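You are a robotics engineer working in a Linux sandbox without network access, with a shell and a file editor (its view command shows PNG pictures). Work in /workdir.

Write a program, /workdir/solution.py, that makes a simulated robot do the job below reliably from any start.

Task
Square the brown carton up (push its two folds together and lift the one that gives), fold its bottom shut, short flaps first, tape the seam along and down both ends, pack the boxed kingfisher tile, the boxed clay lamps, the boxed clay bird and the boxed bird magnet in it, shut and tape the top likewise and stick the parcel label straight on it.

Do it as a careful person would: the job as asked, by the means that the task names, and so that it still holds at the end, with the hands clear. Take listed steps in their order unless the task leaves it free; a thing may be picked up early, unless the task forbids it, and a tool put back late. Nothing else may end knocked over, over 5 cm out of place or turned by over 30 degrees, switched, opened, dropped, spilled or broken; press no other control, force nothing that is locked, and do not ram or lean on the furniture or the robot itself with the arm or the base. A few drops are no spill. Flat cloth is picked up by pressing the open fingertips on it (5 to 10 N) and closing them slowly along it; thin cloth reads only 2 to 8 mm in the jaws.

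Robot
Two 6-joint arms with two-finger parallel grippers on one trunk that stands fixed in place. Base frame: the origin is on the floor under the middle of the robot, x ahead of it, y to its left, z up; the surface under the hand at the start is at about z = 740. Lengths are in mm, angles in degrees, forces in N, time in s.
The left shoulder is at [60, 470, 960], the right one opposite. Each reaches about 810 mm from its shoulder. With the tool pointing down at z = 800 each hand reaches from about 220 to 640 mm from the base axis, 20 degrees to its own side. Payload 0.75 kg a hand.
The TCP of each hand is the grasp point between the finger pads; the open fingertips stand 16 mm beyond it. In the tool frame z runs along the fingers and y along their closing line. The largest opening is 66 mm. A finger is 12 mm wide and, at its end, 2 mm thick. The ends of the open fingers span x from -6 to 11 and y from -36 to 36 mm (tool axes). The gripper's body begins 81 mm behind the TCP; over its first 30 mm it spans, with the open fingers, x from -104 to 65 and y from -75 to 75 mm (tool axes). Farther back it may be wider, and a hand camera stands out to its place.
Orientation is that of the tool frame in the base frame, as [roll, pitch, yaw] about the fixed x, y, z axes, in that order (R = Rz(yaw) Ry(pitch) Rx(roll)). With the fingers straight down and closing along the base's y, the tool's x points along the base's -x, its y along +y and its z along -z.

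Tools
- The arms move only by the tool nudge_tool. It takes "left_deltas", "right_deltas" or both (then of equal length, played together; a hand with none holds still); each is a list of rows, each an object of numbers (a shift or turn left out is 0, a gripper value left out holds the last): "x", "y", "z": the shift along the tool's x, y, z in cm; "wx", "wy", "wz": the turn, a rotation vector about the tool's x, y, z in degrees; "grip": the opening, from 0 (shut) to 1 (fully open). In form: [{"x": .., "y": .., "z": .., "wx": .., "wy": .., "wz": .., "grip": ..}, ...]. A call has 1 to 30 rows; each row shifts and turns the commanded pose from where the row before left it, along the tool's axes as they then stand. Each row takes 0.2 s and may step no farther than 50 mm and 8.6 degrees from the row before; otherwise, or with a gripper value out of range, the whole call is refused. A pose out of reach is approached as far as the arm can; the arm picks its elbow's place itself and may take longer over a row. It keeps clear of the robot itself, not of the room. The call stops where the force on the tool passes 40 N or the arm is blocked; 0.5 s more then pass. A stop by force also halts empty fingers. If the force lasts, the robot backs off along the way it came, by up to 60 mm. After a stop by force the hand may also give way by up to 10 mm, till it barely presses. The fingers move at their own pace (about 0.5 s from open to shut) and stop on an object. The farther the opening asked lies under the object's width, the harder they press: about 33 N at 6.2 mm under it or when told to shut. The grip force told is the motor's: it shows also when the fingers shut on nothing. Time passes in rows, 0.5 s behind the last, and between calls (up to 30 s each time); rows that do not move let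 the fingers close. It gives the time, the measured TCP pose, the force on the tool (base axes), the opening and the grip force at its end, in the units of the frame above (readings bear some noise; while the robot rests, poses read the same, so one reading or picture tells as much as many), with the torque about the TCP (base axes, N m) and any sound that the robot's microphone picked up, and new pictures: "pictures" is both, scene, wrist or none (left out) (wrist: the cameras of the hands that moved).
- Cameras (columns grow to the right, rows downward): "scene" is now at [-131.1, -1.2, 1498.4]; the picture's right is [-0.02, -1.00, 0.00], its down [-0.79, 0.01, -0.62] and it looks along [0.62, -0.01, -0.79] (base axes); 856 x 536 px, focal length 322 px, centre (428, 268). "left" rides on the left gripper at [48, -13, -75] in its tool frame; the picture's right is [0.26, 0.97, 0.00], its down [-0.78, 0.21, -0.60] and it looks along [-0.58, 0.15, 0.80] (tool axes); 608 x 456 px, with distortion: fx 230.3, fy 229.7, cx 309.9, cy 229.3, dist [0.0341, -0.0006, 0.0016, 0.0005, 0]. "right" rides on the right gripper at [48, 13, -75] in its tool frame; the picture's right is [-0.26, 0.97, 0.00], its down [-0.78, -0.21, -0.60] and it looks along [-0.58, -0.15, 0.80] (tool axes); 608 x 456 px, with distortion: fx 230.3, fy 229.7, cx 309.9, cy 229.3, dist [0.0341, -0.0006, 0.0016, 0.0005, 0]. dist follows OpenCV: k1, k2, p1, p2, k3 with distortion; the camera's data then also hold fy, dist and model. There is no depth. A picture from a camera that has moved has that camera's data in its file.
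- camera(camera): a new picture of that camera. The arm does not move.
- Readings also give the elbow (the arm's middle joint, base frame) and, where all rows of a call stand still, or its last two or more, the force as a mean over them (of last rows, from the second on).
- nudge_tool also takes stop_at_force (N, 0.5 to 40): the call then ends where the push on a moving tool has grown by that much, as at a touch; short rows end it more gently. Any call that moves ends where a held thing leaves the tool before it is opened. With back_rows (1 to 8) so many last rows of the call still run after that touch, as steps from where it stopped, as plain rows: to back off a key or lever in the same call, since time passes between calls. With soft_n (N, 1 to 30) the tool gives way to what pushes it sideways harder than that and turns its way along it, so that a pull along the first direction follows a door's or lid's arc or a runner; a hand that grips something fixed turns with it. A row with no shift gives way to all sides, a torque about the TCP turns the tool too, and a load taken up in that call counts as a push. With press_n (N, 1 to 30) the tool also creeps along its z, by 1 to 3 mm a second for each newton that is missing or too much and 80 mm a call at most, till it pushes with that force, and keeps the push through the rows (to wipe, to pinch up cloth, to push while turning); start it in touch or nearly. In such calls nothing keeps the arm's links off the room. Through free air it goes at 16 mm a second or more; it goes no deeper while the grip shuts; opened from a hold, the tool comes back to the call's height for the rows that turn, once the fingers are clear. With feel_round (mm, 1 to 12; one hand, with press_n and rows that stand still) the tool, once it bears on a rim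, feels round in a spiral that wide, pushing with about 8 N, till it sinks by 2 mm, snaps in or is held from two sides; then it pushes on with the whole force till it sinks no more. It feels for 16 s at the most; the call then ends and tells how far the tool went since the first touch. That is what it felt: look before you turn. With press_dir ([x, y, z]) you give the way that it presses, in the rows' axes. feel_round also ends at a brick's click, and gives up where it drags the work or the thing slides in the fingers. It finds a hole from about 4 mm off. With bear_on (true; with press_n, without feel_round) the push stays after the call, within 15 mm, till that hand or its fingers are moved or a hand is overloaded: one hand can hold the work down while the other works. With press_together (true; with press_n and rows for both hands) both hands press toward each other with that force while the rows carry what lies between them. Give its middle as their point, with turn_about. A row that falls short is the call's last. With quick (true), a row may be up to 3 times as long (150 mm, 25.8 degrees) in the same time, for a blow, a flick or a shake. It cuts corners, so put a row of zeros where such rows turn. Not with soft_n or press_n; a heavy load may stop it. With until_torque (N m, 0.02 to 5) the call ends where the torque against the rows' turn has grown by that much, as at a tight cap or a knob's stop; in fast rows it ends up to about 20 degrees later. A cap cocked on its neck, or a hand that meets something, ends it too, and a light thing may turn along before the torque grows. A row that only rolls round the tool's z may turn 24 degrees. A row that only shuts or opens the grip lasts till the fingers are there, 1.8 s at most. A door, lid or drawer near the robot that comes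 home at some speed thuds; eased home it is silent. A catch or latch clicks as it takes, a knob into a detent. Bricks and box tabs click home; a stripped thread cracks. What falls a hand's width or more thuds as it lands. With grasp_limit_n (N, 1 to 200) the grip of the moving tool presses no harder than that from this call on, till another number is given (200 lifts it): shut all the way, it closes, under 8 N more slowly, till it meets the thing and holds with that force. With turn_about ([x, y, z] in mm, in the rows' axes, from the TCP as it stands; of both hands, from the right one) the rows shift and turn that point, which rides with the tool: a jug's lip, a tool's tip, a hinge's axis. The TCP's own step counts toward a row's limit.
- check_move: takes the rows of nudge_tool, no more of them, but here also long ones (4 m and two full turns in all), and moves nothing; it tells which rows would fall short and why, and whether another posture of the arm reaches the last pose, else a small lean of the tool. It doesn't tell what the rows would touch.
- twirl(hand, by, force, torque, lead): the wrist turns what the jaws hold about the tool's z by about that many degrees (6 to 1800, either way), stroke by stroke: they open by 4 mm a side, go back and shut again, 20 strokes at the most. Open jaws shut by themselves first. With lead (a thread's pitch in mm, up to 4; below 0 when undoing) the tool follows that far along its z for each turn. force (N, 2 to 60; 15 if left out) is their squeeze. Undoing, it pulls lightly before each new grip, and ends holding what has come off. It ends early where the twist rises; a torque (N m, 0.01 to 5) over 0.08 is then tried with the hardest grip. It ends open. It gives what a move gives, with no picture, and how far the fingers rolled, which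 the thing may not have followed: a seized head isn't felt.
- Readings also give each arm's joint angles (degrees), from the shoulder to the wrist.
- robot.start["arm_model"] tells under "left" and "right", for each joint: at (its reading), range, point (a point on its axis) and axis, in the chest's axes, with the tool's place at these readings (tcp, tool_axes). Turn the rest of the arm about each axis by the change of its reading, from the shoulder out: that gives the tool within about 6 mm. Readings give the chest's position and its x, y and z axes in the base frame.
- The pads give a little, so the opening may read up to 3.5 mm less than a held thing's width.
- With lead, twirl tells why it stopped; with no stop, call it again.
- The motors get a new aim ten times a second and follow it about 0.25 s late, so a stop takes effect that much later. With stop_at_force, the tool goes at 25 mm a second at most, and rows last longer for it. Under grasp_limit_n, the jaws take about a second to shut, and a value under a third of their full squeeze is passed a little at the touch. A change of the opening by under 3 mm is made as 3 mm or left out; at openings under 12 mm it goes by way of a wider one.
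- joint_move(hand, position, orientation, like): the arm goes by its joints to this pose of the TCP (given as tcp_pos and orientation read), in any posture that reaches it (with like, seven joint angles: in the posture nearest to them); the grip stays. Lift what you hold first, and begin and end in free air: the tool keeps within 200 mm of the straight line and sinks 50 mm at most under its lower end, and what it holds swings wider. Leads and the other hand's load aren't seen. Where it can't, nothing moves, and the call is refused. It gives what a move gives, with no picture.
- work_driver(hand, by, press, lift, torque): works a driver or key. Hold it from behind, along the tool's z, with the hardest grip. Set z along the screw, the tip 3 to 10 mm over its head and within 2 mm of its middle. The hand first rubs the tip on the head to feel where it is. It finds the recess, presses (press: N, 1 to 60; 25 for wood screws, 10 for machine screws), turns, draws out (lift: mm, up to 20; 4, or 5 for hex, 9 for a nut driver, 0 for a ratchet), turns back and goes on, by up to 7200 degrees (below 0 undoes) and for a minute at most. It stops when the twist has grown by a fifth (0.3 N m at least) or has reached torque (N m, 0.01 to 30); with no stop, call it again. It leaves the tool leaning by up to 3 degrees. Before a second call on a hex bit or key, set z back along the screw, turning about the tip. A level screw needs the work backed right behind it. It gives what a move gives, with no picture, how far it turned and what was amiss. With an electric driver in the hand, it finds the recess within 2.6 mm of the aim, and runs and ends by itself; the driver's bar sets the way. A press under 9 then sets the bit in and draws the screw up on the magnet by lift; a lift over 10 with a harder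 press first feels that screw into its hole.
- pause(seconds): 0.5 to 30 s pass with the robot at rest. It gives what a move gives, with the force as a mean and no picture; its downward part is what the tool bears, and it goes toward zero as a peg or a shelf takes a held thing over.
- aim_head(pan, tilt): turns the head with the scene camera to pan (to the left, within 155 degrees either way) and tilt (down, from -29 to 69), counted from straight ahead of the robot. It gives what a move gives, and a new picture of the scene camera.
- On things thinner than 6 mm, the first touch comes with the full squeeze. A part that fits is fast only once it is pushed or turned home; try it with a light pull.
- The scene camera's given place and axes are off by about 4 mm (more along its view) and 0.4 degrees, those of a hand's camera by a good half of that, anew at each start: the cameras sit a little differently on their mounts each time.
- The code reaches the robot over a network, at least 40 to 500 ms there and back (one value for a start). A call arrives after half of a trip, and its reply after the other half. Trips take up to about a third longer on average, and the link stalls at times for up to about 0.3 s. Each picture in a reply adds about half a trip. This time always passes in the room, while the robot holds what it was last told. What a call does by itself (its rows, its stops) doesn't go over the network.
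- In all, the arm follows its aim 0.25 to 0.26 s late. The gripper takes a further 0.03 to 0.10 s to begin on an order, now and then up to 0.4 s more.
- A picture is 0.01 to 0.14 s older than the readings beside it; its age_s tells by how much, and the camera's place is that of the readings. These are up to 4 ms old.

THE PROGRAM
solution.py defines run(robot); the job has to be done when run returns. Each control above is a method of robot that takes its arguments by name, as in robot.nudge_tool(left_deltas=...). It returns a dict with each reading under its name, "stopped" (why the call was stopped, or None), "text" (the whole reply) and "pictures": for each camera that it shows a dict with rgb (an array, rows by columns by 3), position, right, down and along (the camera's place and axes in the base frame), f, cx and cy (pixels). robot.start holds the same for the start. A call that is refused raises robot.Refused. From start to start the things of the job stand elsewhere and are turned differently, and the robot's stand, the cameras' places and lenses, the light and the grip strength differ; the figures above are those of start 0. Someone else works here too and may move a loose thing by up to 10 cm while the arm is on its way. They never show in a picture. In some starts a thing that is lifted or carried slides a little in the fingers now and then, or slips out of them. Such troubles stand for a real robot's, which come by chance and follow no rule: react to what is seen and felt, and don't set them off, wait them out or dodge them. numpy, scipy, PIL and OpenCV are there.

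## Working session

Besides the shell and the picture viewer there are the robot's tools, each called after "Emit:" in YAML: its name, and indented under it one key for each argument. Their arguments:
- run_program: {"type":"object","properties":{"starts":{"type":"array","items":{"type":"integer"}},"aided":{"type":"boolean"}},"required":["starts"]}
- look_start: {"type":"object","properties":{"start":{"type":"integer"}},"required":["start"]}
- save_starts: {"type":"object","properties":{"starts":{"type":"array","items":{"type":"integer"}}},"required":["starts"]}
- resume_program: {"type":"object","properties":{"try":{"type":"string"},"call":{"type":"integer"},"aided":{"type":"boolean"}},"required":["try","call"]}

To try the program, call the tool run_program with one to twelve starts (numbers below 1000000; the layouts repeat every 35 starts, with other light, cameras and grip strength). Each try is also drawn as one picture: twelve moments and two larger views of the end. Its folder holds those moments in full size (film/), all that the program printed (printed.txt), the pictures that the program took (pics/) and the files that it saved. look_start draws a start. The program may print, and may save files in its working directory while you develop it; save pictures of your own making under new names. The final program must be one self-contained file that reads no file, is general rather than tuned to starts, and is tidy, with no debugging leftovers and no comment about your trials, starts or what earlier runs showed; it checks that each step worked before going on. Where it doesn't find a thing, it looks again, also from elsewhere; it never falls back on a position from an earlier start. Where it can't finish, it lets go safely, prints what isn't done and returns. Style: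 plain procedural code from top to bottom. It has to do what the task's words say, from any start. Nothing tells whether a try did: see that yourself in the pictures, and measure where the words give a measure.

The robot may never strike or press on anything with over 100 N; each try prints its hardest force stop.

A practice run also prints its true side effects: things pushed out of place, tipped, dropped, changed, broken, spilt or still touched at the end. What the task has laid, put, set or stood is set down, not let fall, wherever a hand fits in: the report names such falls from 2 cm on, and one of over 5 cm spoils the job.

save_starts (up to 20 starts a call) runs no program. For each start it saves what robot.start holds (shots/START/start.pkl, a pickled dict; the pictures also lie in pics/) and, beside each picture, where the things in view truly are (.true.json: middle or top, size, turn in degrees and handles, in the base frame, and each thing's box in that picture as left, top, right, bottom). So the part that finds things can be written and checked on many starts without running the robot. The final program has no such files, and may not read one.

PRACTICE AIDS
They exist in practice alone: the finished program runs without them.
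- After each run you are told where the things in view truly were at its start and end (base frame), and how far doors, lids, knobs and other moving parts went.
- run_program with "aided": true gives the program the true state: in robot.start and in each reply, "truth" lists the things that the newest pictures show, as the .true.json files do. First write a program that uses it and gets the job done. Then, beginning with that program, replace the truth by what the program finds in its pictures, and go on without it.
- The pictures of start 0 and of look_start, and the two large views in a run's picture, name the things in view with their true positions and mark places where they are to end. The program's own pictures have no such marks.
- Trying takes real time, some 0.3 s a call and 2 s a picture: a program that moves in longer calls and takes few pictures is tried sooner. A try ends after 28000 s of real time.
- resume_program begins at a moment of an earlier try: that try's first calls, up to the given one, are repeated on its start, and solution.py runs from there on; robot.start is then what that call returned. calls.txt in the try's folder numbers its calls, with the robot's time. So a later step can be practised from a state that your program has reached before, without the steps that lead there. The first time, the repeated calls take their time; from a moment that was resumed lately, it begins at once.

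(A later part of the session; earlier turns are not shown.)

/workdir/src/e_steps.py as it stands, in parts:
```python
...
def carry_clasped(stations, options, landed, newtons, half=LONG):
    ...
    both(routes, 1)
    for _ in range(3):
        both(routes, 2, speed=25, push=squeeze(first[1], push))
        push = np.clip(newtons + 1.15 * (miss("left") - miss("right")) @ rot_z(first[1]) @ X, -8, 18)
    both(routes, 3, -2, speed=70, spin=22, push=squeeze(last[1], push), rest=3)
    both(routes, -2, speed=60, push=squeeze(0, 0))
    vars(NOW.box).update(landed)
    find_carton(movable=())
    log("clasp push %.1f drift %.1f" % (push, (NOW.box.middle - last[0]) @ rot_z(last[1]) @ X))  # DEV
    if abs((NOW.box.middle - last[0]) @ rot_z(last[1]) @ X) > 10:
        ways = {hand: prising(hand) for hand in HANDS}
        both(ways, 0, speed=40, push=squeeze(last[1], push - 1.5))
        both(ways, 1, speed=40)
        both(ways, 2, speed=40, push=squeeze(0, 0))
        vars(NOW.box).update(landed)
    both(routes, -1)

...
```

Emit:
run_program:
  starts: [75,87,94,100,102,103,110,117]
  aided: true

```text
start 75: the program ran to its end; ended at 1059 s after 623 calls; force stops 0; side effects: none; picture: runs/081_start75/film.png
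truly, at the start (base frame, mm): brown carton middle [481.0, 15.0, 742.0], turned -100.0 degrees; boxed kingfisher tile middle [337.0, 226.0, 765.0], turned -30.0 degrees; brown carton inside top [437.0, 22.0, 818.0], turned -100.0 degrees; boxed clay lamps middle [484.0, 201.0, 767.0], turned -70.0 degrees; boxed clay bird middle [497.0, 388.0, 770.0], turned -37.0 degrees; boxed bird magnet middle [618.0, 171.0, 763.0], turned 134.0 degrees; parcel label middle [464.0, -457.0, 827.0], turned -93.0 degrees; brown carton back bottom flap middle [369.0, -118.0, 751.0], turned to 0.0 degrees (shut 90.0, open 0.0); brown carton back wall middle [456.0, -133.0, 751.0], turned to 178.0 degrees (shut 90.0, open 0.0); brown carton back top flap middle [544.0, -148.0, 751.0], turned to 0.0 degrees (shut 90.0, open 0.0); blue tape gun middle [465.0, -324.0, 781.0], turned -3.0 degrees; brown carton front bottom flap middle [394.0, 30.0, 742.0], turned to 0.0 degrees (shut 90.0, open 0.0); brown carton left bottom flap middle [403.0, 59.0, 748.0], turned to 0.0 degrees (shut 90.0, open 0.0); brown carton left wall middle [486.0, 44.0, 748.0], turned to 2.0 degrees (shut 90.0, open 0.0); order ware board middle [475.0, 280.0, 746.0], turned -90.0 degrees; brown carton front top flap middle [569.0, 0.0, 742.0], turned to 0.0 degrees (shut 90.0, open 0.0)
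truly, at the end (base frame, mm): brown carton middle [444.0, 14.0, 792.0], turned -91.0 degrees; parcel label middle [333.0, 11.0, 845.0], turned 0.0 degrees; brown carton right top flap middle [366.0, -54.0, 839.0], turned to 89.9 degrees (shut 90.0, open 0.0); brown carton left top flap middle [369.0, 83.0, 839.0], turned to 89.9 degrees (shut 90.0, open 0.0); blue tape gun middle [461.0, -325.0, 781.0], turned -2.0 degrees; brown carton right wall middle [365.0, -93.0, 792.0], turned to 89.3 degrees (shut 90.0, open 0.0); brown carton left wall middle [369.0, 121.0, 792.0], turned to 89.3 degrees (shut 90.0, open 0.0); order ware board middle [475.0, 280.0, 746.0], turned -90.0 degrees; packing ware board middle [462.0, -391.0, 746.0], turned -93.0 degrees; label feeder middle [489.0, -458.0, 789.0], turned -93.0 degrees; brown carton back top flap middle [329.0, 14.0, 843.0], turned to 90.2 degrees (shut 90.0, open 0.0); brown carton front top flap middle [406.0, 14.0, 843.0], turned to 90.2 degrees (shut 90.0, open 0.0); brown carton back wall middle [290.0, 15.0, 792.0], turned to 90.7 degrees (shut 90.0, open 0.0)
truly, parts that move: brown carton back bottom flap turns from 90 (shut) to 0 (open) degrees: 0 at the start, -0.3 to 90.3 on the way, 90.1 at the end; brown carton back wall turns from 90 (shut) to 0 (open) degrees: 178 at the start, 45 to 178 on the way, 90.7 at the end; brown carton back top flap turns from 90 (shut) to 0 (open) degrees: 0 at the start, -97 to 90.3 on the way, 90.2 at the end; brown carton front bottom flap turns from 90 (shut) to 0 (open) degrees: 0 at the start, -0.5 to 90.3 on the way, 90 at the end; brown carton left bottom flap turns from 90 (shut) to 0 (open) degrees: 0 at the start, -0.7 to 144.2 on the way, 89.8 at the end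; brown carton left wall turns from 90 (shut) to 0 (open) degrees: 2 at the start, 2 to 135 on the way, 89.3 at the end; brown carton front top flap turns from 90 (shut) to 0 (open) degrees: 0 at the start, -95.7 to 90.3 on the way, 90.2 at the end; brown carton right bottom flap turns from 90 (shut) to 0 (open) degrees: -0 at the start, -0.5 to 142.9 on the way, 89.7 at the end
survey:29 stand:88 foldB:113 tapeB:248 roll:285 splay:311 pack0:335 pack1:363 pack2:385 pack3:413 foldT:438 tapeT:576 label:617 check:623 ALL OK []

start 87: the program ran to its end; ended at 1209 s after 670 calls; force stops 0; side effects: none; picture: runs/081_start87/film.png
truly, at the start (base frame, mm): brown carton middle [426.0, 57.0, 742.0], turned -91.0 degrees; boxed kingfisher tile middle [428.0, 245.0, 765.0], turned -53.0 degrees; brown carton inside top [381.0, 58.0, 818.0], turned -91.0 degrees; boxed clay lamps middle [544.0, 327.0, 767.0], turned -86.0 degrees; boxed clay bird middle [350.0, 355.0, 770.0], turned 32.0 degrees; boxed bird magnet middle [504.0, 445.0, 763.0], turned 142.0 degrees; parcel label middle [425.0, -424.0, 827.0], turned -89.0 degrees; brown carton back bottom flap middle [334.0, -90.0, 751.0], turned to 0.0 degrees (shut 90.0, open 0.0); brown carton back wall middle [422.0, -93.0, 751.0], turned to 178.0 degrees (shut 90.0, open 0.0); brown carton front bottom flap middle [337.0, 59.0, 742.0], turned to 0.0 degrees (shut 90.0, open 0.0); order ware board middle [424.0, 327.0, 746.0], turned -91.0 degrees; brown carton left bottom flap middle [342.0, 89.0, 748.0], turned to 0.0 degrees (shut 90.0, open 0.0); brown carton back top flap middle [511.0, -95.0, 751.0], turned to 0.0 degrees (shut 90.0, open 0.0); brown carton left wall middle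 [427.0, 87.0, 748.0], turned to 2.0 degrees (shut 90.0, open 0.0); brown carton front top flap middle [515.0, 55.0, 742.0], turned to 0.0 degrees (shut 90.0, open 0.0); brown carton left top flap middle [511.0, 86.0, 748.0], turned to 0.0 degrees (shut 90.0, open 0.0)
truly, at the end (base frame, mm): brown carton middle [437.0, 18.0, 792.0], turned -91.0 degrees; parcel label middle [325.0, 15.0, 845.0], turned 3.0 degrees; blue tape gun middle [419.0, -291.0, 781.0], turned 0.0 degrees; brown carton right top flap middle [358.0, -52.0, 839.0], turned to 90.0 degrees (shut 90.0, open 0.0); brown carton left top flap middle [363.0, 86.0, 839.0], turned to 90.0 degrees (shut 90.0, open 0.0); label feeder middle [451.0, -424.0, 789.0], turned -89.0 degrees; brown carton right wall middle [359.0, -90.0, 792.0], turned to 87.9 degrees (shut 90.0, open 0.0); brown carton left wall middle [362.0, 124.0, 792.0], turned to 87.9 degrees (shut 90.0, open 0.0); order ware board middle [424.0, 327.0, 746.0], turned -91.0 degrees; packing ware board middle [419.0, -358.0, 746.0], turned -89.0 degrees; brown carton back top flap middle [322.0, 15.0, 843.0], turned to 90.2 degrees (shut 90.0, open 0.0); brown carton front top flap middle [399.0, 19.0, 843.0], turned to 90.3 degrees (shut 90.0, open 0.0); brown carton back wall middle [284.0, 15.0, 792.0], turned to 92.1 degrees (shut 90.0, open 0.0)
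truly, parts that move: brown carton back bottom flap turns from 90 (shut) to 0 (open) degrees: 0 at the start, -0.2 to 90.3 on the way, 90 at the end; brown carton back wall turns from 90 (shut) to 0 (open) degrees: 178 at the start, 45 to 178 on the way, 92.1 at the end; brown carton front bottom flap turns from 90 (shut) to 0 (open) degrees: 0 at the start, 0 to 90.3 on the way, 90 at the end; brown carton left bottom flap turns from 90 (shut) to 0 (open) degrees: 0 at the start, -0.3 to 147.3 on the way, 89.7 at the end; brown carton back top flap turns from 90 (shut) to 0 (open) degrees: 0 at the start, -102.8 to 90.3 on the way, 90.2 at the end; brown carton left wall turns from 90 (shut) to 0 (open) degrees: 2 at the start, 2 to 135 on the way, 87.9 at the end; brown carton front top flap turns from 90 (shut) to 0 (open) degrees: 0 at the start, -100.3 to 90.3 on the way, 90.3 at the end; brown carton left top flap turns from 90 (shut) to 0 (open) degrees: 0 at the start, -79.3 to 144.7 on the way, 90 at the end
survey:28 stand:114 foldB:139 tapeB:275 roll:312 splay:356 pack0:382 pack1:405 pack2:427 pack3:451 foldT:476 tapeT:620 630 SHORT ["right hand out of reach, approached as far as the arm can: row 13 (row 13: the arm would meet the robot's body; short by 9.0 mm and 0.0 degrees)"]

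630 MISHAP a move was stopped: short [('take_label', 815)]
label:664 check:670 ALL OK []

start 94: the program ran to its end; ended at 2032 s after 1194 calls; force stops 0; side effects: none; picture: runs/081_start94/film.png
truly, at the start (base frame, mm): brown carton middle [399.0, 105.0, 742.0], turned -90.0 degrees; boxed kingfisher tile middle [487.0, 459.0, 765.0], turned -128.0 degrees; brown carton inside top [355.0, 105.0, 818.0], turned -90.0 degrees; boxed clay lamps middle [404.0, 279.0, 767.0], turned -29.0 degrees; boxed clay bird middle [311.0, 377.0, 770.0], turned 122.0 degrees; boxed bird magnet middle [291.0, 459.0, 763.0], turned -167.0 degrees; parcel label middle [422.0, -358.0, 827.0], turned -90.0 degrees; brown carton back bottom flap middle [311.0, -45.0, 751.0], turned to 0.0 degrees (shut 90.0, open 0.0); brown carton front bottom flap middle [310.0, 105.0, 742.0], turned to 0.0 degrees (shut 90.0, open 0.0); brown carton left bottom flap middle [314.0, 135.0, 748.0], turned to 0.0 degrees (shut 90.0, open 0.0); brown carton back wall middle [399.0, -45.0, 751.0], turned to 178.0 degrees (shut 90.0, open 0.0); brown carton left wall middle [399.0, 135.0, 748.0], turned to 2.0 degrees (shut 90.0, open 0.0); order ware board middle [426.0, 387.0, 746.0], turned -92.0 degrees; brown carton back top flap middle [488.0, -45.0, 751.0], turned to 0.0 degrees (shut 90.0, open 0.0); brown carton front top flap middle [488.0, 105.0, 742.0], turned to 0.0 degrees (shut 90.0, open 0.0); brown carton left top flap middle [484.0, 135.0, 748.0], turned to 0.0 degrees (shut 90.0, open 0.0)
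truly, at the end (base frame, mm): brown carton middle [429.0, 25.0, 792.0], turned -88.0 degrees; parcel label middle [318.0, 24.0, 845.0], turned 4.0 degrees; blue tape gun middle [409.0, -230.0, 781.0], turned 0.0 degrees; label feeder middle [447.0, -359.0, 789.0], turned -90.0 degrees; brown carton right top flap middle [354.0, -47.0, 839.0], turned to 90.0 degrees (shut 90.0, open 0.0); brown carton left top flap middle [351.0, 90.0, 839.0], turned to 90.0 degrees (shut 90.0, open 0.0); brown carton right wall middle [356.0, -86.0, 792.0], turned to 88.9 degrees (shut 90.0, open 0.0); brown carton left wall middle [349.0, 128.0, 792.0], turned to 88.9 degrees (shut 90.0, open 0.0); packing ware board middle [417.0, -292.0, 746.0], turned -90.0 degrees; order ware board middle [426.0, 387.0, 746.0], turned -92.0 degrees; brown carton back top flap middle [314.0, 19.0, 843.0], turned to 90.2 degrees (shut 90.0, open 0.0); brown carton front top flap middle [391.0, 24.0, 843.0], turned to 90.3 degrees (shut 90.0, open 0.0); brown carton back wall middle [276.0, 18.0, 792.0], turned to 91.1 degrees (shut 90.0, open 0.0)
truly, parts that move: brown carton back bottom flap turns from 90 (shut) to 0 (open) degrees: 0 at the start, -2.8 to 90.3 on the way, 90 at the end; brown carton front bottom flap turns from 90 (shut) to 0 (open) degrees: 0 at the start, -1.4 to 90.3 on the way, 90 at the end; brown carton left bottom flap turns from 90 (shut) to 0 (open) degrees: 0 at the start, -0.4 to 145.7 on the way, 89.7 at the end; brown carton back wall turns from 90 (shut) to 0 (open) degrees: 178 at the start, 45 to 178 on the way, 91.1 at the end; brown carton left wall turns from 90 (shut) to 0 (open) degrees: 2 at the start, 2 to 135 on the way, 88.9 at the end; brown carton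 back top flap turns from 90 (shut) to 0 (open) degrees: 0 at the start, -102.4 to 90.3 on the way, 90.2 at the end; brown carton front top flap turns from 90 (shut) to 0 (open) degrees: 0 at the start, -98 to 90.3 on the way, 90.3 at the end; brown carton left top flap turns from 90 (shut) to 0 (open) degrees: 0 at the start, -76.3 to 141.4 on the way, 90 at the end
survey:28 
86 MISHAP a fingertip slipped over its fold [('open_carton', 146)]
stand:204 foldB:229 tapeB:366 roll:404 splay:448 pack0:473 pack1:497 pack2:523 pack3:548 foldT:573 tapeT:1148 label:1188 check:1194 FLAWS ['tape both ends of a seam']

start 100: the program ran to its end; ended at 319 s after 136 calls; force stops 1, the hardest at 43 N; side effects: none; picture: runs/081_start100/film.png
truly, at the start (base frame, mm): brown carton middle [466.0, 204.0, 742.0], turned -97.0 degrees; boxed kingfisher tile middle [390.0, 388.0, 765.0], turned 34.0 degrees; brown carton inside top [421.0, 210.0, 818.0], turned -97.0 degrees; boxed clay lamps middle [608.0, 396.0, 767.0], turned 79.0 degrees; boxed clay bird middle [591.0, 508.0, 770.0], turned -9.0 degrees; boxed bird magnet middle [490.0, 583.0, 763.0], turned -17.0 degrees; parcel label middle [482.0, -274.0, 827.0], turned -93.0 degrees; brown carton back bottom flap middle [359.0, 67.0, 751.0], turned to 0.0 degrees (shut 90.0, open 0.0); brown carton back wall middle [447.0, 55.0, 751.0], turned to 178.0 degrees (shut 90.0, open 0.0); brown carton left bottom flap middle [385.0, 245.0, 748.0], turned to 0.0 degrees (shut 90.0, open 0.0); brown carton front bottom flap middle [378.0, 215.0, 742.0], turned to 0.0 degrees (shut 90.0, open 0.0); brown carton left wall middle [469.0, 234.0, 748.0], turned to 2.0 degrees (shut 90.0, open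 0.0); order ware board middle [463.0, 478.0, 746.0], turned -88.0 degrees; brown carton back top flap middle [535.0, 44.0, 751.0], turned to 0.0 degrees (shut 90.0, open 0.0); blue tape gun middle [483.0, -141.0, 781.0], turned -3.0 degrees; brown carton left top flap middle [554.0, 223.0, 748.0], turned to 0.0 degrees (shut 90.0, open 0.0)
truly, at the end (base frame, mm): brown carton middle [392.0, 78.0, 866.0], turned -51.0 degrees; boxed kingfisher tile middle [390.0, 392.0, 765.0], turned 35.0 degrees; brown carton inside top [452.0, 126.0, 911.0], turned -51.0 degrees; boxed clay lamps middle [607.0, 410.0, 767.0], turned 79.0 degrees; boxed clay bird middle [590.0, 514.0, 770.0], turned -9.0 degrees; boxed bird magnet middle [488.0, 588.0, 763.0], turned -17.0 degrees; parcel label middle [482.0, -274.0, 827.0], turned -93.0 degrees; brown carton left bottom flap middle [402.0, 172.0, 951.0], turned to -1.3 degrees (shut 90.0, open 0.0); brown carton right bottom flap middle [535.0, -3.0, 951.0], turned to -10.2 degrees (shut 90.0, open 0.0); brown carton front bottom flap middle [392.0, 78.0, 955.0], turned to -0.2 degrees (shut 90.0, open 0.0); brown carton left wall middle [402.0, 171.0, 866.0], turned to 57.4 degrees (shut 90.0, open 0.0); label feeder middle [508.0, -275.0, 789.0], turned -93.0 degrees; brown carton right wall middle [535.0, 4.0, 866.0], turned to 57.4 degrees (shut 90.0, open 0.0); blue tape gun middle [483.0, -141.0, 781.0], turned -3.0 degrees; order ware board middle [462.0, 483.0, 746.0], turned -87.0 degrees; brown carton back bottom flap middle [533.0, 87.0, 952.0], turned to 23.3 degrees (shut 90.0, open 0.0)
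truly, parts that move: brown carton back bottom flap turns from 90 (shut) to 0 (open) degrees: 0 at the start, 0 to 64.1 on the way, 23.3 at the end; brown carton back wall turns from 90 (shut) to 0 (open) degrees: 178 at the start, 78 to 178 on the way, 122.6 at the end; brown carton left bottom flap turns from 90 (shut) to 0 (open) degrees: 0 at the start, -11.2 to 1.6 on the way, -1.3 at the end; brown carton front bottom flap turns from 90 (shut) to 0 (open) degrees: 0 at the start, -0.2 to 2.6 on the way, -0.2 at the end; brown carton left wall turns from 90 (shut) to 0 (open) degrees: 2 at the start, 2 to 102 on the way, 57.4 at the end; brown carton back top flap turns from 90 (shut) to 0 (open) degrees: 0 at the start, 0 to 0 on the way, 0 at the end; brown carton left top flap turns from 90 (shut) to 0 (open) degrees: 0 at the start, -0.9 to 0.3 on the way, -0.9 at the end; brown carton front top flap turns from 90 (shut) to 0 (open) degrees: 0 at the start, 0 to 12.3 on the way, 1.3 at the end
survey:28  68 STOPPED stopped in row 9 (left hand): the force on the tool passed its limit at 43 N (the readings are from after the stop); the commanded pose is now the mea

68 MISHAP a move was stopped: stopped in row 9 (left hand): the force on the tool passed its limit at 43 N (the readings are from after the stop); the commanded pose is now the measured one [('stand_carton', 203)]

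103 MISHAP the carton does not stand [('stand_carton', 231)]
stand:111 
111 MISHAP the short flaps would not stay folded [('fold_flaps', 308)]

119 MISHAP the short flaps would not stay folded [('fold_flaps', 308)]

127 MISHAP the short flaps would not stay folded [('fold_flaps', 308)]

135 MISHAP the short flaps would not stay folded [('fold_flaps', 308)]
FAILED in foldB call 135 Failed('the short flaps would not stay folded') [('steps', 7), ('attempt', 64), ('fold_flaps', 308)]
136 LOOK s bB=23.3 lB=-1.3 lW=57.4 rB=-10.2 rW=57.4 C [392  78 866] yaw -51 tilt 90

start 102: the program ran to its end; ended at 695 s after 373 calls; force stops 0; side effects: none; picture: runs/081_start102/film.png
truly, at the start (base frame, mm): brown carton middle [454.0, 88.0, 742.0], turned -97.0 degrees; boxed kingfisher tile middle [595.0, 258.0, 765.0], turned -110.0 degrees; brown carton inside top [410.0, 94.0, 818.0], turned -97.0 degrees; boxed clay lamps middle [595.0, 420.0, 767.0], turned -29.0 degrees; boxed clay bird middle [480.0, 435.0, 770.0], turned -140.0 degrees; boxed bird magnet middle [345.0, 452.0, 763.0], turned -25.0 degrees; parcel label middle [486.0, -397.0, 827.0], turned -86.0 degrees; brown carton back bottom flap middle [348.0, -50.0, 751.0], turned to 0.0 degrees (shut 90.0, open 0.0); brown carton back wall middle [436.0, -60.0, 751.0], turned to 178.0 degrees (shut 90.0, open 0.0); brown carton front bottom flap middle [366.0, 99.0, 742.0], turned to 0.0 degrees (shut 90.0, open 0.0); brown carton left bottom flap middle [373.0, 129.0, 748.0], turned to 0.0 degrees (shut 90.0, open 0.0); brown carton left wall middle [458.0, 118.0, 748.0], turned to 2.0 degrees (shut 90.0, open 0.0); order ware board middle [476.0, 389.0, 746.0], turned -98.0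 degrees; brown carton back top flap middle [524.0, -71.0, 751.0], turned to 0.0 degrees (shut 90.0, open 0.0); brown carton front top flap middle [542.0, 78.0, 742.0], turned to 0.0 degrees (shut 90.0, open 0.0); brown carton left top flap middle [542.0, 108.0, 748.0], turned to 0.0 degrees (shut 90.0, open 0.0)
truly, at the end (base frame, mm): brown carton middle [430.0, 0.0, 792.0], turned -94.0 degrees; boxed kingfisher tile middle [595.0, 258.0, 765.0], turned -110.0 degrees; brown carton inside top [353.0, 5.0, 748.0], turned -94.0 degrees; boxed clay lamps middle [595.0, 420.0, 767.0], turned -29.0 degrees; boxed clay bird middle [480.0, 435.0, 770.0], turned -140.0 degrees; boxed bird magnet middle [345.0, 452.0, 763.0], turned -25.0 degrees; parcel label middle [486.0, -397.0, 827.0], turned -86.0 degrees; brown carton left top flap middle [361.0, 135.0, 867.0], turned to -43.7 degrees (shut 90.0, open 0.0); brown carton right top flap middle [345.0, -131.0, 867.0], turned to -43.5 degrees (shut 90.0, open 0.0); brown carton left wall middle [360.0, 109.0, 792.0], turned to 87.7 degrees (shut 90.0, open 0.0); brown carton right wall middle [346.0, -105.0, 792.0], turned to 87.7 degrees (shut 90.0, open 0.0); blue tape gun middle [477.0, -265.0, 781.0], turned 2.0 degrees; label feeder middle [512.0, -395.0, 789.0], turned -86.0 degrees; packing ware board middle [477.0, -331.0, 746.0], turned -86.0 degrees; brown carton back top flap middle [243.0, 7.0, 862.0], turned to -60.0 degrees (shut 90.0, open 0.0); order ware board middle [476.0, 389.0, 746.0], turned -98.0 degrees
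truly, parts that move: brown carton back bottom flap turns from 90 (shut) to 0 (open) degrees: 0 at the start, -2.7 to 90.4 on the way, 90.2 at the end; brown carton back wall turns from 90 (shut) to 0 (open) degrees: 178 at the start, 45 to 178 on the way, 92.3 at the end; brown carton front bottom flap turns from 90 (shut) to 0 (open) degrees: 0 at the start, -0.4 to 90.3 on the way, 90.1 at the end; brown carton left bottom flap turns from 90 (shut) to 0 (open) degrees: 0 at the start, -1.4 to 150.3 on the way, 89.9 at the end; brown carton left wall turns from 90 (shut) to 0 (open) degrees: 2 at the start, 2 to 135 on the way, 87.7 at the end; brown carton back top flap turns from 90 (shut) to 0 (open) degrees: 0 at the start, -107.5 to 2 on the way, -60 at the end; brown carton front top flap turns from 90 (shut) to 0 (open) degrees: 0 at the start, -103.2 to 2 on the way, -57.6 at the end; brown carton left top flap turns from 90 (shut) to 0 (open) degrees: 0 at the start, -80.6 to 0 on the way, -43.7 at the end
survey:28 stand:87 foldB:112 tapeB:269 roll:306 splay:350 
350 MISHAP the kingfisher tile is out of reach [('hover', 735), ('plan_taking', 729)]

356 MISHAP the kingfisher tile is out of reach [('hover', 735), ('plan_taking', 729)]

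364 MISHAP the kingfisher tile is out of reach [('hover', 735), ('plan_taking', 729)]

372 MISHAP the kingfisher tile is out of reach [('hover', 735), ('plan_taking', 729)]
FAILED in pack0 call 372 OutOfReach('the kingfisher tile is out of reach') [('take_good', 742), ('close_in', 8), ('hover', 735), ('plan_taking', 729)]
373 LOOK s bT=-60 lT=-43.7 lW=87.7 rT=-43.5 rW=87.7 C [430   0 792] yaw -94 tilt 90

start 103: the program ran to its end; ended at 244 s after 114 calls; force stops 1, the hardest at 42 N; side effects: none; picture: runs/081_start103/film.png
truly, at the start (base frame, mm): brown carton middle [463.0, 39.0, 742.0], turned -90.0 degrees; boxed kingfisher tile middle [334.0, 392.0, 765.0], turned 84.0 degrees; brown carton inside top [418.0, 39.0, 818.0], turned -90.0 degrees; boxed clay lamps middle [482.0, 283.0, 767.0], turned -133.0 degrees; boxed clay bird middle [335.0, 261.0, 770.0], turned 53.0 degrees; boxed bird magnet middle [521.0, 439.0, 763.0], turned 111.0 degrees; parcel label middle [465.0, -427.0, 827.0], turned -93.0 degrees; order ware board middle [466.0, 331.0, 746.0], turned -92.0 degrees; brown carton back bottom flap middle [374.0, -111.0, 751.0], turned to 0.0 degrees (shut 90.0, open 0.0); brown carton front bottom flap middle [374.0, 39.0, 742.0], turned to 0.0 degrees (shut 90.0, open 0.0); brown carton left bottom flap middle [378.0, 69.0, 748.0], turned to 0.0 degrees (shut 90.0, open 0.0); brown carton back wall middle [463.0, -111.0, 751.0], turned to 178.0 degrees (shut 90.0, open 0.0); brown carton left wall middle [463.0, 69.0, 748.0], turned to 2.0 degrees (shut 90.0, open 0.0); brown carton left top flap middle [548.0, 69.0, 748.0], turned to 0.0 degrees (shut 90.0, open 0.0); brown carton back top flap middle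 [551.0, -111.0, 751.0], turned to 0.0 degrees (shut 90.0, open 0.0); brown carton front top flap middle [552.0, 39.0, 742.0], turned to 0.0 degrees (shut 90.0, open 0.0)
truly, at the end (base frame, mm): brown carton middle [471.0, 29.0, 742.0], turned -93.0 degrees; boxed kingfisher tile middle [334.0, 392.0, 765.0], turned 84.0 degrees; brown carton inside top [426.0, 32.0, 819.0], turned -93.0 degrees; boxed clay lamps middle [482.0, 283.0, 767.0], turned -133.0 degrees; boxed clay bird middle [335.0, 261.0, 770.0], turned 53.0 degrees; boxed bird magnet middle [521.0, 439.0, 763.0], turned 111.0 degrees; parcel label middle [466.0, -427.0, 827.0], turned -93.0 degrees; brown carton back wall middle [464.0, -120.0, 751.0], turned to 178.0 degrees (shut 90.0, open 0.0); brown carton left wall middle [472.0, 60.0, 748.0], turned to 2.0 degrees (shut 90.0, open 0.0); brown carton left bottom flap middle [387.0, 63.0, 748.0], turned to 0.0 degrees (shut 90.0, open 0.0); brown carton back bottom flap middle [375.0, -116.0, 751.0], turned to 0.4 degrees (shut 90.0, open 0.0); blue tape gun middle [465.0, -294.0, 781.0], turned -3.0 degrees; brown carton front bottom flap middle [382.0, 34.0, 742.0], turned to -0.0 degrees (shut 90.0, open 0.0); brown carton left top flap middle [557.0, 56.0, 748.0], turned to 0.0 degrees (shut 90.0, open 0.0); brown carton back top flap middle [552.0, -124.0, 751.0], turned to 0.0 degrees (shut 90.0, open 0.0); packing ware board middle [464.0, -361.0, 746.0], turned -93.0 degrees
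truly, parts that move: brown carton back bottom flap turns from 90 (shut) to 0 (open) degrees: 0 at the start, 0 to 0.4 on the way, 0.4 at the end; brown carton front bottom flap turns from 90 (shut) to 0 (open) degrees: 0 at the start, 0 to 0 on the way, -0 at the end; brown carton left bottom flap turns from 90 (shut) to 0 (open) degrees: 0 at the start, 0 to 0 on the way, 0 at the end; brown carton back wall turns from 90 (shut) to 0 (open) degrees: 178 at the start, 178 to 178 on the way, 178 at the end; brown carton left wall turns from 90 (shut) to 0 (open) degrees: 2 at the start, 2 to 2 on the way, 2 at the end; brown carton left top flap turns from 90 (shut) to 0 (open) degrees: 0 at the start, 0 to 0 on the way, 0 at the end; brown carton back top flap turns from 90 (shut) to 0 (open) degrees: 0 at the start, 0 to 0 on the way, 0 at the end; brown carton front top flap turns from 90 (shut) to 0 (open) degrees: 0 at the start, 0 to 0 on the way, -0 at the end
survey:28 
69 MISHAP a fingertip slipped over its fold [('open_carton', 146)]

83 MISHAP the fingertips did not get down beside the folds [('open_carton', 121)]
 85 STOPPED stopped in row 3 (right hand): the force on the tool passed its limit at 42 N (the readings are from after the stop); the commanded pose is now the me

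99 MISHAP the fingertips did not get down beside the folds [('open_carton', 121)]

113 MISHAP the fingertips did not get down beside the folds [('open_carton', 121)]
FAILED in stand call 113 Failed('the fingertips did not get down beside the folds') [('steps', 7), ('attempt', 64), ('square_up', 9), ('open_carton', 121)]
114 LOOK s bW=178 lW=2 C [471  29 742] yaw -93 tilt 0

start 110: the program ran to its end; ended at 1186 s after 641 calls; force stops 0; side effects: none; picture: runs/081_start110/film.png
truly, at the start (base frame, mm): brown carton middle [481.0, 15.0, 742.0], turned -100.0 degrees; boxed kingfisher tile middle [337.0, 226.0, 765.0], turned -30.0 degrees; brown carton inside top [437.0, 22.0, 818.0], turned -100.0 degrees; boxed clay lamps middle [484.0, 201.0, 767.0], turned -70.0 degrees; boxed clay bird middle [497.0, 388.0, 770.0], turned -37.0 degrees; boxed bird magnet middle [618.0, 171.0, 763.0], turned 134.0 degrees; parcel label middle [464.0, -457.0, 827.0], turned -93.0 degrees; order ware board middle [475.0, 280.0, 746.0], turned -90.0 degrees; brown carton left bottom flap middle [403.0, 59.0, 748.0], turned to 0.0 degrees (shut 90.0, open 0.0); brown carton front bottom flap middle [394.0, 30.0, 742.0], turned to 0.0 degrees (shut 90.0, open 0.0); brown carton left wall middle [486.0, 44.0, 748.0], turned to 2.0 degrees (shut 90.0, open 0.0); brown carton back bottom flap middle [369.0, -118.0, 751.0], turned to 0.0 degrees (shut 90.0, open 0.0); brown carton back wall middle [456.0, -133.0, 751.0], turned to 178.0 degrees (shut 90.0, open 0.0); brown carton left top flap middle [570.0, 30.0, 748.0], turned to 0.0 degrees (shut 90.0, open 0.0); brown carton front top flap middle [569.0, 0.0, 742.0], turned to 0.0 degrees (shut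 90.0, open 0.0); brown carton back top flap middle [544.0, -148.0, 751.0], turned to 0.0 degrees (shut 90.0, open 0.0)
truly, at the end (base frame, mm): brown carton middle [446.0, 11.0, 792.0], turned -91.0 degrees; parcel label middle [336.0, 11.0, 845.0], turned 2.0 degrees; brown carton right top flap middle [368.0, -57.0, 839.0], turned to 89.9 degrees (shut 90.0, open 0.0); brown carton left top flap middle [371.0, 80.0, 839.0], turned to 89.9 degrees (shut 90.0, open 0.0); blue tape gun middle [459.0, -324.0, 781.0], turned -4.0 degrees; brown carton right wall middle [368.0, -95.0, 792.0], turned to 89.5 degrees (shut 90.0, open 0.0); brown carton left wall middle [371.0, 119.0, 792.0], turned to 89.5 degrees (shut 90.0, open 0.0); order ware board middle [476.0, 282.0, 746.0], turned -90.0 degrees; label feeder middle [491.0, -458.0, 789.0], turned -93.0 degrees; packing ware board middle [463.0, -391.0, 746.0], turned -93.0 degrees; brown carton back top flap middle [331.0, 12.0, 843.0], turned to 90.2 degrees (shut 90.0, open 0.0); brown carton front top flap middle [408.0, 12.0, 843.0], turned to 90.2 degrees (shut 90.0, open 0.0); brown carton back wall middle [293.0, 12.0, 792.0], turned to 90.5 degrees (shut 90.0, open 0.0)
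truly, parts that move: brown carton left bottom flap turns from 90 (shut) to 0 (open) degrees: 0 at the start, -0.8 to 146.2 on the way, 89.8 at the end; brown carton front bottom flap turns from 90 (shut) to 0 (open) degrees: 0 at the start, -1 to 90.3 on the way, 90 at the end; brown carton left wall turns from 90 (shut) to 0 (open) degrees: 2 at the start, 2 to 135 on the way, 89.5 at the end; brown carton back bottom flap turns from 90 (shut) to 0 (open) degrees: 0 at the start, -0.8 to 90.3 on the way, 90.1 at the end; brown carton back wall turns from 90 (shut) to 0 (open) degrees: 178 at the start, 45 to 178 on the way, 90.5 at the end; brown carton left top flap turns from 90 (shut) to 0 (open) degrees: 0 at the start, -74 to 140.2 on the way, 89.9 at the end; brown carton front top flap turns from 90 (shut) to 0 (open) degrees: 0 at the start, -97.3 to 90.3 on the way, 90.2 at the end; brown carton back top flap turns from 90 (shut) to 0 (open) degrees: 0 at the start, -97.9 to 90.3 on the way, 90.2 at the end
survey:28 stand:88 foldB:113 tapeB:249 roll:286 splay:312 pack0:339 pack1:367 pack2:396 pack3:426 foldT:451 tapeT:590 label:635 check:641 ALL OK []

start 117: the program ran to its end; ended at 1503 s after 726 calls; force stops 0; side effects: none; picture: runs/081_start117/film.png
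truly, at the start (base frame, mm): brown carton middle [484.0, 70.0, 742.0], turned -89.0 degrees; boxed kingfisher tile middle [363.0, 219.0, 765.0], turned -173.0 degrees; brown carton inside top [440.0, 69.0, 818.0], turned -89.0 degrees; boxed clay lamps middle [564.0, 258.0, 767.0], turned 125.0 degrees; boxed clay bird middle [375.0, 346.0, 770.0], turned -154.0 degrees; boxed bird magnet middle [518.0, 458.0, 763.0], turned 82.0 degrees; parcel label middle [482.0, -428.0, 827.0], turned -94.0 degrees; brown carton back bottom flap middle [397.0, -81.0, 751.0], turned to 0.0 degrees (shut 90.0, open 0.0); brown carton back wall middle [486.0, -80.0, 751.0], turned to 178.0 degrees (shut 90.0, open 0.0); brown carton front bottom flap middle [395.0, 69.0, 742.0], turned to 0.0 degrees (shut 90.0, open 0.0); brown carton left bottom flap middle [399.0, 99.0, 748.0], turned to 0.0 degrees (shut 90.0, open 0.0); brown carton back top flap middle [575.0, -79.0, 751.0], turned to 0.0 degrees (shut 90.0, open 0.0); brown carton left wall middle [484.0, 100.0, 748.0], turned to 2.0 degrees (shut 90.0, open 0.0); blue tape gun middle [485.0, -296.0, 781.0], turned -4.0 degrees; order ware board middle [471.0, 348.0, 746.0], turned -90.0 degrees; brown carton front top flap middle [573.0, 71.0, 742.0], turned to 0.0 degrees (shut 90.0, open 0.0)
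truly, at the end (base frame, mm): brown carton middle [446.0, 14.0, 792.0], turned -90.0 degrees; parcel label middle [332.0, 16.0, 845.0], turned -2.0 degrees; brown carton right top flap middle [370.0, -54.0, 839.0], turned to 89.9 degrees (shut 90.0, open 0.0); brown carton left top flap middle [370.0, 83.0, 839.0], turned to 89.9 degrees (shut 90.0, open 0.0); blue tape gun middle [467.0, -298.0, 781.0], turned 3.0 degrees; brown carton right wall middle [369.0, -92.0, 792.0], turned to 90.2 degrees (shut 90.0, open 0.0); brown carton left wall middle [370.0, 122.0, 792.0], turned to 90.2 degrees (shut 90.0, open 0.0); order ware board middle [471.0, 348.0, 746.0], turned -90.0 degrees; label feeder middle [508.0, -430.0, 789.0], turned -94.0 degrees; brown carton back top flap middle [331.0, 15.0, 843.0], turned to 90.2 degrees (shut 90.0, open 0.0); packing ware board middle [482.0, -362.0, 746.0], turned -94.0 degrees; brown carton front top flap middle [408.0, 14.0, 843.0], turned to 90.2 degrees (shut 90.0, open 0.0); brown carton back wall middle [293.0, 16.0, 792.0], turned to 89.8 degrees (shut 90.0, open 0.0)
truly, parts that move: brown carton back bottom flap turns from 90 (shut) to 0 (open) degrees: 0 at the start, -1.8 to 90.3 on the way, 90 at the end; brown carton back wall turns from 90 (shut) to 0 (open) degrees: 178 at the start, 45 to 178 on the way, 89.8 at the end; brown carton front bottom flap turns from 90 (shut) to 0 (open) degrees: 0 at the start, -1.5 to 90.3 on the way, 90 at the end; brown carton left bottom flap turns from 90 (shut) to 0 (open) degrees: 0 at the start, -0.1 to 141.5 on the way, 89.7 at the end; brown carton back top flap turns from 90 (shut) to 0 (open) degrees: 0 at the start, -97.8 to 90.3 on the way, 90.2 at the end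; brown carton left wall turns from 90 (shut) to 0 (open) degrees: 2 at the start, 2 to 135 on the way, 90.2 at the end; brown carton front top flap turns from 90 (shut) to 0 (open) degrees: 0 at the start, -92.6 to 90.3 on the way, 90.2 at the end; brown carton left top flap turns from 90 (shut) to 0 (open) degrees: 0 at the start, -72.6 to 141.8 on the way, 89.9 at the end
survey:29 stand:87 foldB:112 tapeB:267 roll:304 splay:347 pack0:377 pack1:404 pack2:445 pack3:476 foldT:501 tapeT:681 label:720 check:726 ALL OK []
```

```bash
cd /workdir; cp -r src tmp/src_081; for d in runs/081_*; do echo $d $(grep -h " tape \[\|clasp" $d/log.txt | tr -s ' ' | sed 's/clasp push //; s/drift /d/' | tr '\n' '|'); done; echo; sed -n 1,200p runs/081_start103/log.txt | cut -c1-150 | tail -32
```

```text
runs/081_start100
runs/081_start102 127 1.7 d3.0|261 0.5 d-1.0|269 tape [100. 100. 100.]|283 11.6 d0.0|302 11.2 d1.5|320 7.3 d2.0|
runs/081_start103
runs/081_start110 128 2.6 d1.5|241 2.7 d0.0|249 tape [100. 100. 100.]|263 9.0 d-0.5|282 8.8 d0.5|468 3.7 d3.8|582 1.7 d2.5|590 tape [100. 100. 100.]|
runs/081_start117 127 -1.2 d4.5|145 1.3 d-0.8|259 1.9 d1.0|267 tape [100. 100. 100.]|281 2.4 d-0.0|300 2.0 d-2.0|318 0.0 d-3.0|518 -2.6 d3.1|540 -1.3 d2.5|558 -0.1 d1.9|673 1.3 d-3.5|681 tape [100. 100. 100.]|
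runs/081_start75 128 1.4 d1.6|240 1.8 d0.0|248 tape [100. 100. 100.]|262 8.7 d0.5|281 8.9 d0.0|455 3.3 d1.8|568 1.6 d1.0|576 tape [100. 100. 100.]|
runs/081_start87 154 -2.2 d4.3|267 -3.4 d-2.5|275 tape [100. 100. 100.]|289 6.2 d-0.5|308 5.7 d-1.6|326 3.1 d0.5|493 1.5 d2.3|610 -0.2 d2.5|620 tape [100. 100. 100.]|
runs/081_start94 244 -1.6 d4.1|358 -3.4 d-1.5|366 tape [100. 100. 100.]|380 5.6 d-1.5|400 6.2 d0.0|418 2.4 d1.0|588 -2.4 d5.0|606 -4.6 d4.3|624 -4.4 d6.0|736 -3.5 d-4.0|744 tape [ 0. 100. 100.]|748 tape [ 0. 100. 100.]|765 -1.8 d0.4|786 -3.1 d-5.7|806 -4.5 d-0.2|824 -3.7 d-1.2|937 -2.1 d-3.5|945 tape [100. 100. 0.]|949 tape [100. 100. 0.]|966 -3.0 d-2.8|987 -3.5 d-4.9|1007 -4.2 d-0.0|1025 -4.0 d-0.6|1136 -3.0 d-3.0|1144 tape [ 0. 100. 100.]|1148 tape [ 0. 100. 100.]|

 28 find_all sleeve sh2 w 0.72 (0.47) at [460  39] -90 moved [ 11 -60] 0 carton err [-2.2  0.9] 0.1 tilt 0
 28 find_all   w 0.79 (0.59) at [ 463 -291] -2 moved [ 3 19] -2 pe gun err [-1.6  2.6] 1.1 tilt 0
 28 find_all   w 0.75 (0.53) at [ 465 -425] -3 moved [ 4 14] -3  label err [0.1 1.4] 0.5 tilt 0
 28 find_all   w 0.78 (0.62) at [332 392] 84 moved [-128   63] 84 r tile err [-1.4  0.8] 0.1 tilt 0
 28 find_all   w 0.81 (0.61) at [479 284] -132 moved [ 19 -46] -132  lamps err [-2.5  1.2] 0.8 tilt 0
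 28 find_all   w 0.69 (0.57) at [333 262] 53 moved [-127  -67] 53 y bird err [-1.2  1.9] 0.4 tilt 0
 28 find_all   w 0.60 (0.46) at [518 438] 110 moved [ 58 109] 110 magnet err [-2.5 -0.2] -1.0 tilt 0
 28 == CK survey t 42.5
 33 find_flat sleeve sh2 w 0.70 (0.46) at [459  40] -90 moved [-1  0] 0 carton err [-3.2  1.4] 0.1 tilt 0
 41 find_flat sleeve sh2 w 0.69 (0.44) at [468  36] -96 moved [10 -4] -3 carton err [-3.   1.4] 0.3 tilt 0
 46 find_flat sleeve sh2 w 0.68 (0.44) at [468  36] -96 moved [0 0] 0 carton err [-2.5  1.4] 0.3 tilt 0
 48 table -1.9 4.4 20 -35 14.47 17.66
 53 edge off 3.0 s347.1
 56 edge off 3.0 s347.4
 59 edge off 3.0 s346.8
 61 edge off 3.0 s355.5
 63 edge off 3.0 s354.8
 66 edge off 3.0 s349.8
 68 edge off -2.7 s357.4
 69 MISHAP a fingertip slipped over its fold
 76 find_carton_anew sleeve sh2 w 0.71 (0.47) at [468  30] -93 moved [ 0 -6] 3 carton err [-2.8  1.7] 0.5 tilt 0
 81 find_flat sleeve sh2 w 0.66 (0.42) at [468  30] -93 moved [0 0] 0 carton err [-2.8  1.7] 0.5 tilt 0
 83 table -2.3 9.9 20 -35 14.32 29.56
 83 MISHAP the fingertips did not get down beside the folds
 92 find_carton_anew sleeve sh2 w 0.71 (0.46) at [468  30] -92 moved [0 0] 0 carton err [-2.8  1.4] 0.6 tilt 0
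 97 find_flat sleeve sh2 w 0.65 (0.41) at [467  30] -92 moved [-1  0] 0 carton err [-3.8  1.9] 0.6 tilt 0
 99 table -2.1 15.2 20 -35 13.94 1.71
 99 MISHAP the fingertips did not get down beside the folds
106 find_carton_anew sleeve sh2 w 0.70 (0.46) at [468  30] -92 moved [1 0] 0 carton err [-2.8  1.6] 0.6 tilt 0
111 find_flat sleeve sh2 w 0.65 (0.41) at [468  30] -93 moved [0 0] -0 carton err [-2.8  1.6] 0.4 tilt 0
113 table -1.7 15.0 20 -35 9.67 1.61
113 MISHAP the fingertips did not get down beside the folds
```

```bash
cd /workdir; cat tmp/op.py; python3 tmp/op.py 081_start103 45
```

```text
# trace of the opening in the carton's frame (true carton): along e, z
import sys,pickle
exec(open('/workdir/dev/h.py').read())
f=open('/workdir/runs/%s/states.pkl'%sys.argv[1],'rb');S={}
try:
  while True: n,d,A=pickle.load(f);S[n]=d,A
except EOFError: pass
last=None;k=0
for n in sorted(S):
    NOW.__dict__.update(S[n][0]);ARM.update(S[n][1])
    if not hasattr(NOW,'goods') or NOW.box.shear>10 or not np.allclose(ARM['right'].push_at,EDGE): continue
    c,e,nn=sleeve();L=where('left',CORNER);R=where('right',EDGE);T=NOW.T;t=T['brown carton']
    tr=' true dx %.1f z %.1f tilt %.1f W %.1f'%((np.array(t['centre'])-c)@e,t['centre'][2]-740,t['tilt'],T['brown carton left wall']['now']) if t['n']==n else ''
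    print(n,'L %.1f z%.1f F %.0f %.0f | R %.1f z%.1f F %.0f %.0f'%((L-c)@e+105,L[2]-740,force('left')@e,force('left')[2],(R-c)@e-255,R[2]-740,force('right')@e,force('right')[2])+tr)
    k+=1
    if k>=int(sys.argv[2]): break
47 L -4.9 z19.0 F 3 -2 | R 8.0 z15.8 F -0 2 true dx 1.2 z 2.0 tilt 0.0 W 2.0
48 L -7.0 z2.2 F -8 14 | R 0.8 z5.2 F 3 18 true dx 1.2 z 2.0 tilt 0.0 W 2.0
49 L -6.7 z3.6 F 2 -2 | R 8.2 z15.0 F -3 -3 true dx 1.2 z 2.0 tilt 0.0 W 2.0
50 L -4.3 z2.4 F -8 9 | R 8.7 z16.0 F -3 -3 true dx 1.2 z 2.0 tilt 0.0 W 2.0
51 L -3.5 z2.6 F -1 -1 | R 6.8 z18.0 F 3 1 true dx 1.2 z 2.0 tilt 0.0 W 2.0
52 L 1.0 z2.6 F -1 -0 | R -3.1 z13.4 F 3 2 true dx 4.5 z 2.0 tilt 0.0 W 2.0
53 L 4.5 z3.2 F -2 -0 | R -8.6 z14.6 F 3 1 true dx 6.8 z 2.0 tilt 0.0 W 2.0
54 L -0.5 z2.5 F 2 -2 | R 7.1 z12.7 F -2 -3 true dx 6.8 z 2.0 tilt 0.0 W 2.0
55 L 0.4 z2.6 F -1 -0 | R -1.6 z11.4 F 3 2 true dx 6.8 z 2.0 tilt 0.0 W 2.0
56 L 4.5 z3.1 F -3 -0 | R -8.3 z12.7 F 3 2 true dx 6.8 z 2.0 tilt 0.0 W 2.0
57 L -1.0 z2.9 F 1 -1 | R 6.0 z11.2 F -3 -3 true dx 6.8 z 2.0 tilt 0.0 W 2.0
58 L 0.6 z3.3 F -0 -1 | R -3.2 z9.3 F 3 2 true dx 6.8 z 4.0 tilt 1.0 W 2.0
59 L 4.2 z3.3 F -2 -0 | R -9.1 z9.9 F 2 1 true dx 6.7 z 4.0 tilt 1.0 W 2.0
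60 L -1.7 z3.3 F 1 -1 | R 4.0 z10.0 F -3 -3 true dx 6.7 z 3.0 tilt 1.0 W 2.0
61 L 0.7 z3.4 F -1 -0 | R -3.9 z7.7 F 3 2 true dx 5.7 z 5.0 tilt 2.0 W 2.0
62 L -1.1 z3.9 F 1 -1 | R 2.8 z7.4 F -6 -3 true dx 6.7 z 5.0 tilt 2.0 W 2.0
63 L 1.0 z4.3 F -1 -0 | R -4.1 z6.8 F 3 3 true dx 4.7 z 5.0 tilt 2.0 W 2.0
64 L 0.1 z4.5 F -0 -1 | R 2.1 z6.9 F -5 -3 true dx 6.8 z 5.0 tilt 2.0 W 2.0
65 L 0.8 z4.8 F -2 -0 | R -2.5 z6.9 F 5 7 true dx 3.7 z 5.0 tilt 2.0 W 2.0
66 L 2.2 z5.0 F -4 -0 | R -8.1 z6.9 F 5 5 true dx 5.0 z 6.0 tilt 2.0 W 2.0
67 L 0.2 z5.0 F 1 -1 | R 2.2 z6.9 F -5 1 true dx 6.5 z 5.0 tilt 2.0 W 2.0
68 L 0.9 z5.3 F -0 -1 | R -1.8 z6.7 F 8 13 true dx 4.1 z 5.0 tilt 2.0 W 2.0
69 L 5.4 z4.9 F -9 -0 | R -21.6 z12.0 F 1 -2 true dx 7.1 z 6.0 tilt 2.0 W 2.0
70 L 5.5 z4.8 F -10 -0 | R -22.1 z12.5 F 1 -2 true dx 7.1 z 6.0 tilt 2.0 W 2.0
71 L -14.7 z118.3 F -1 -3 | R -23.3 z13.2 F 0 -2 true dx 7.1 z 2.0 tilt 0.0 W 2.0
72 L -14.4 z120.1 F -0 -3 | R 14.2 z117.7 F -1 -3 true dx 7.1 z 2.0 tilt 0.0 W 2.0
73 L -163.8 z344.9 F 0 1 | R 65.4 z313.7 F -2 1 true dx 7.1 z 2.0 tilt 0.0 W 2.0
74 L -163.8 z344.9 F 0 1 | R 65.4 z313.7 F -1 1 true dx 7.1 z 2.0 tilt 0.0 W 2.0
75 L -163.8 z344.9 F 0 1 | R 65.4 z313.7 F -1 1 true dx 7.1 z 2.0 tilt 0.0 W 2.0
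76 L -163.8 z344.9 F 0 1 | R 65.4 z313.7 F -1 1 true dx 7.1 z 2.0 tilt 0.0 W 2.0
77 L -13.1 z147.0 F -3 -0 | R 8.0 z150.1 F 2 0 true dx 1.6 z 2.0 tilt 0.0 W 2.0
78 L 5.8 z58.8 F -0 2 | R 5.8 z75.5 F -0 2 true dx 1.6 z 2.0 tilt 0.0 W 2.0
79 L 5.8 z58.8 F -0 2 | R 5.8 z75.5 F -0 2 true dx 1.6 z 2.0 tilt 0.0 W 2.0
80 L 5.8 z58.8 F -0 2 | R 5.8 z75.5 F -0 2 true dx 1.6 z 2.0 tilt 0.0 W 2.0
81 L 5.8 z58.8 F -0 2 | R 5.8 z75.5 F -0 2 true dx 1.6 z 2.0 tilt 0.0 W 2.0
82 L -6.2 z20.6 F 3 -2 | R 5.9 z17.0 F 0 3 true dx 1.6 z 2.0 tilt 0.0 W 2.0
83 L -9.0 z1.8 F -10 14 | R 2.8 z10.7 F 11 30 true dx 1.6 z 2.0 tilt 0.0 W 2.0
84 L -8.8 z1.8 F -9 14 | R 2.6 z10.7 F 11 29 true dx 1.6 z 2.0 tilt 0.0 W 2.0
85 L -8.0 z7.4 F -1 2 | R 2.5 z11.0 F 2 8 true dx 1.6 z 2.0 tilt 0.0 W 2.0
86 L 8.2 z113.0 F 1 -2 | R 2.2 z11.3 F 0 2 true dx 1.6 z 2.0 tilt 0.0 W 2.0
87 L 8.4 z114.3 F 1 -2 | R 19.3 z132.4 F -0 -3 true dx 1.6 z 2.0 tilt 0.0 W 2.0
88 L 8.2 z114.3 F 2 -1 | R 19.2 z133.1 F -0 -3 true dx 1.6 z 2.0 tilt 0.0 W 2.0
89 L -173.9 z349.1 F 1 1 | R 57.6 z330.1 F -2 1 true dx 1.6 z 2.0 tilt 0.0 W 2.0
90 L -173.9 z349.1 F 0 1 | R 57.6 z330.1 F -1 1 true dx 1.6 z 2.0 tilt 0.0 W 2.0
91 L -173.9 z349.1 F 0 1 | R 57.6 z330.1 F -1 1 true dx 1.6 z 2.0 tilt 0.0 W 2.0
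```

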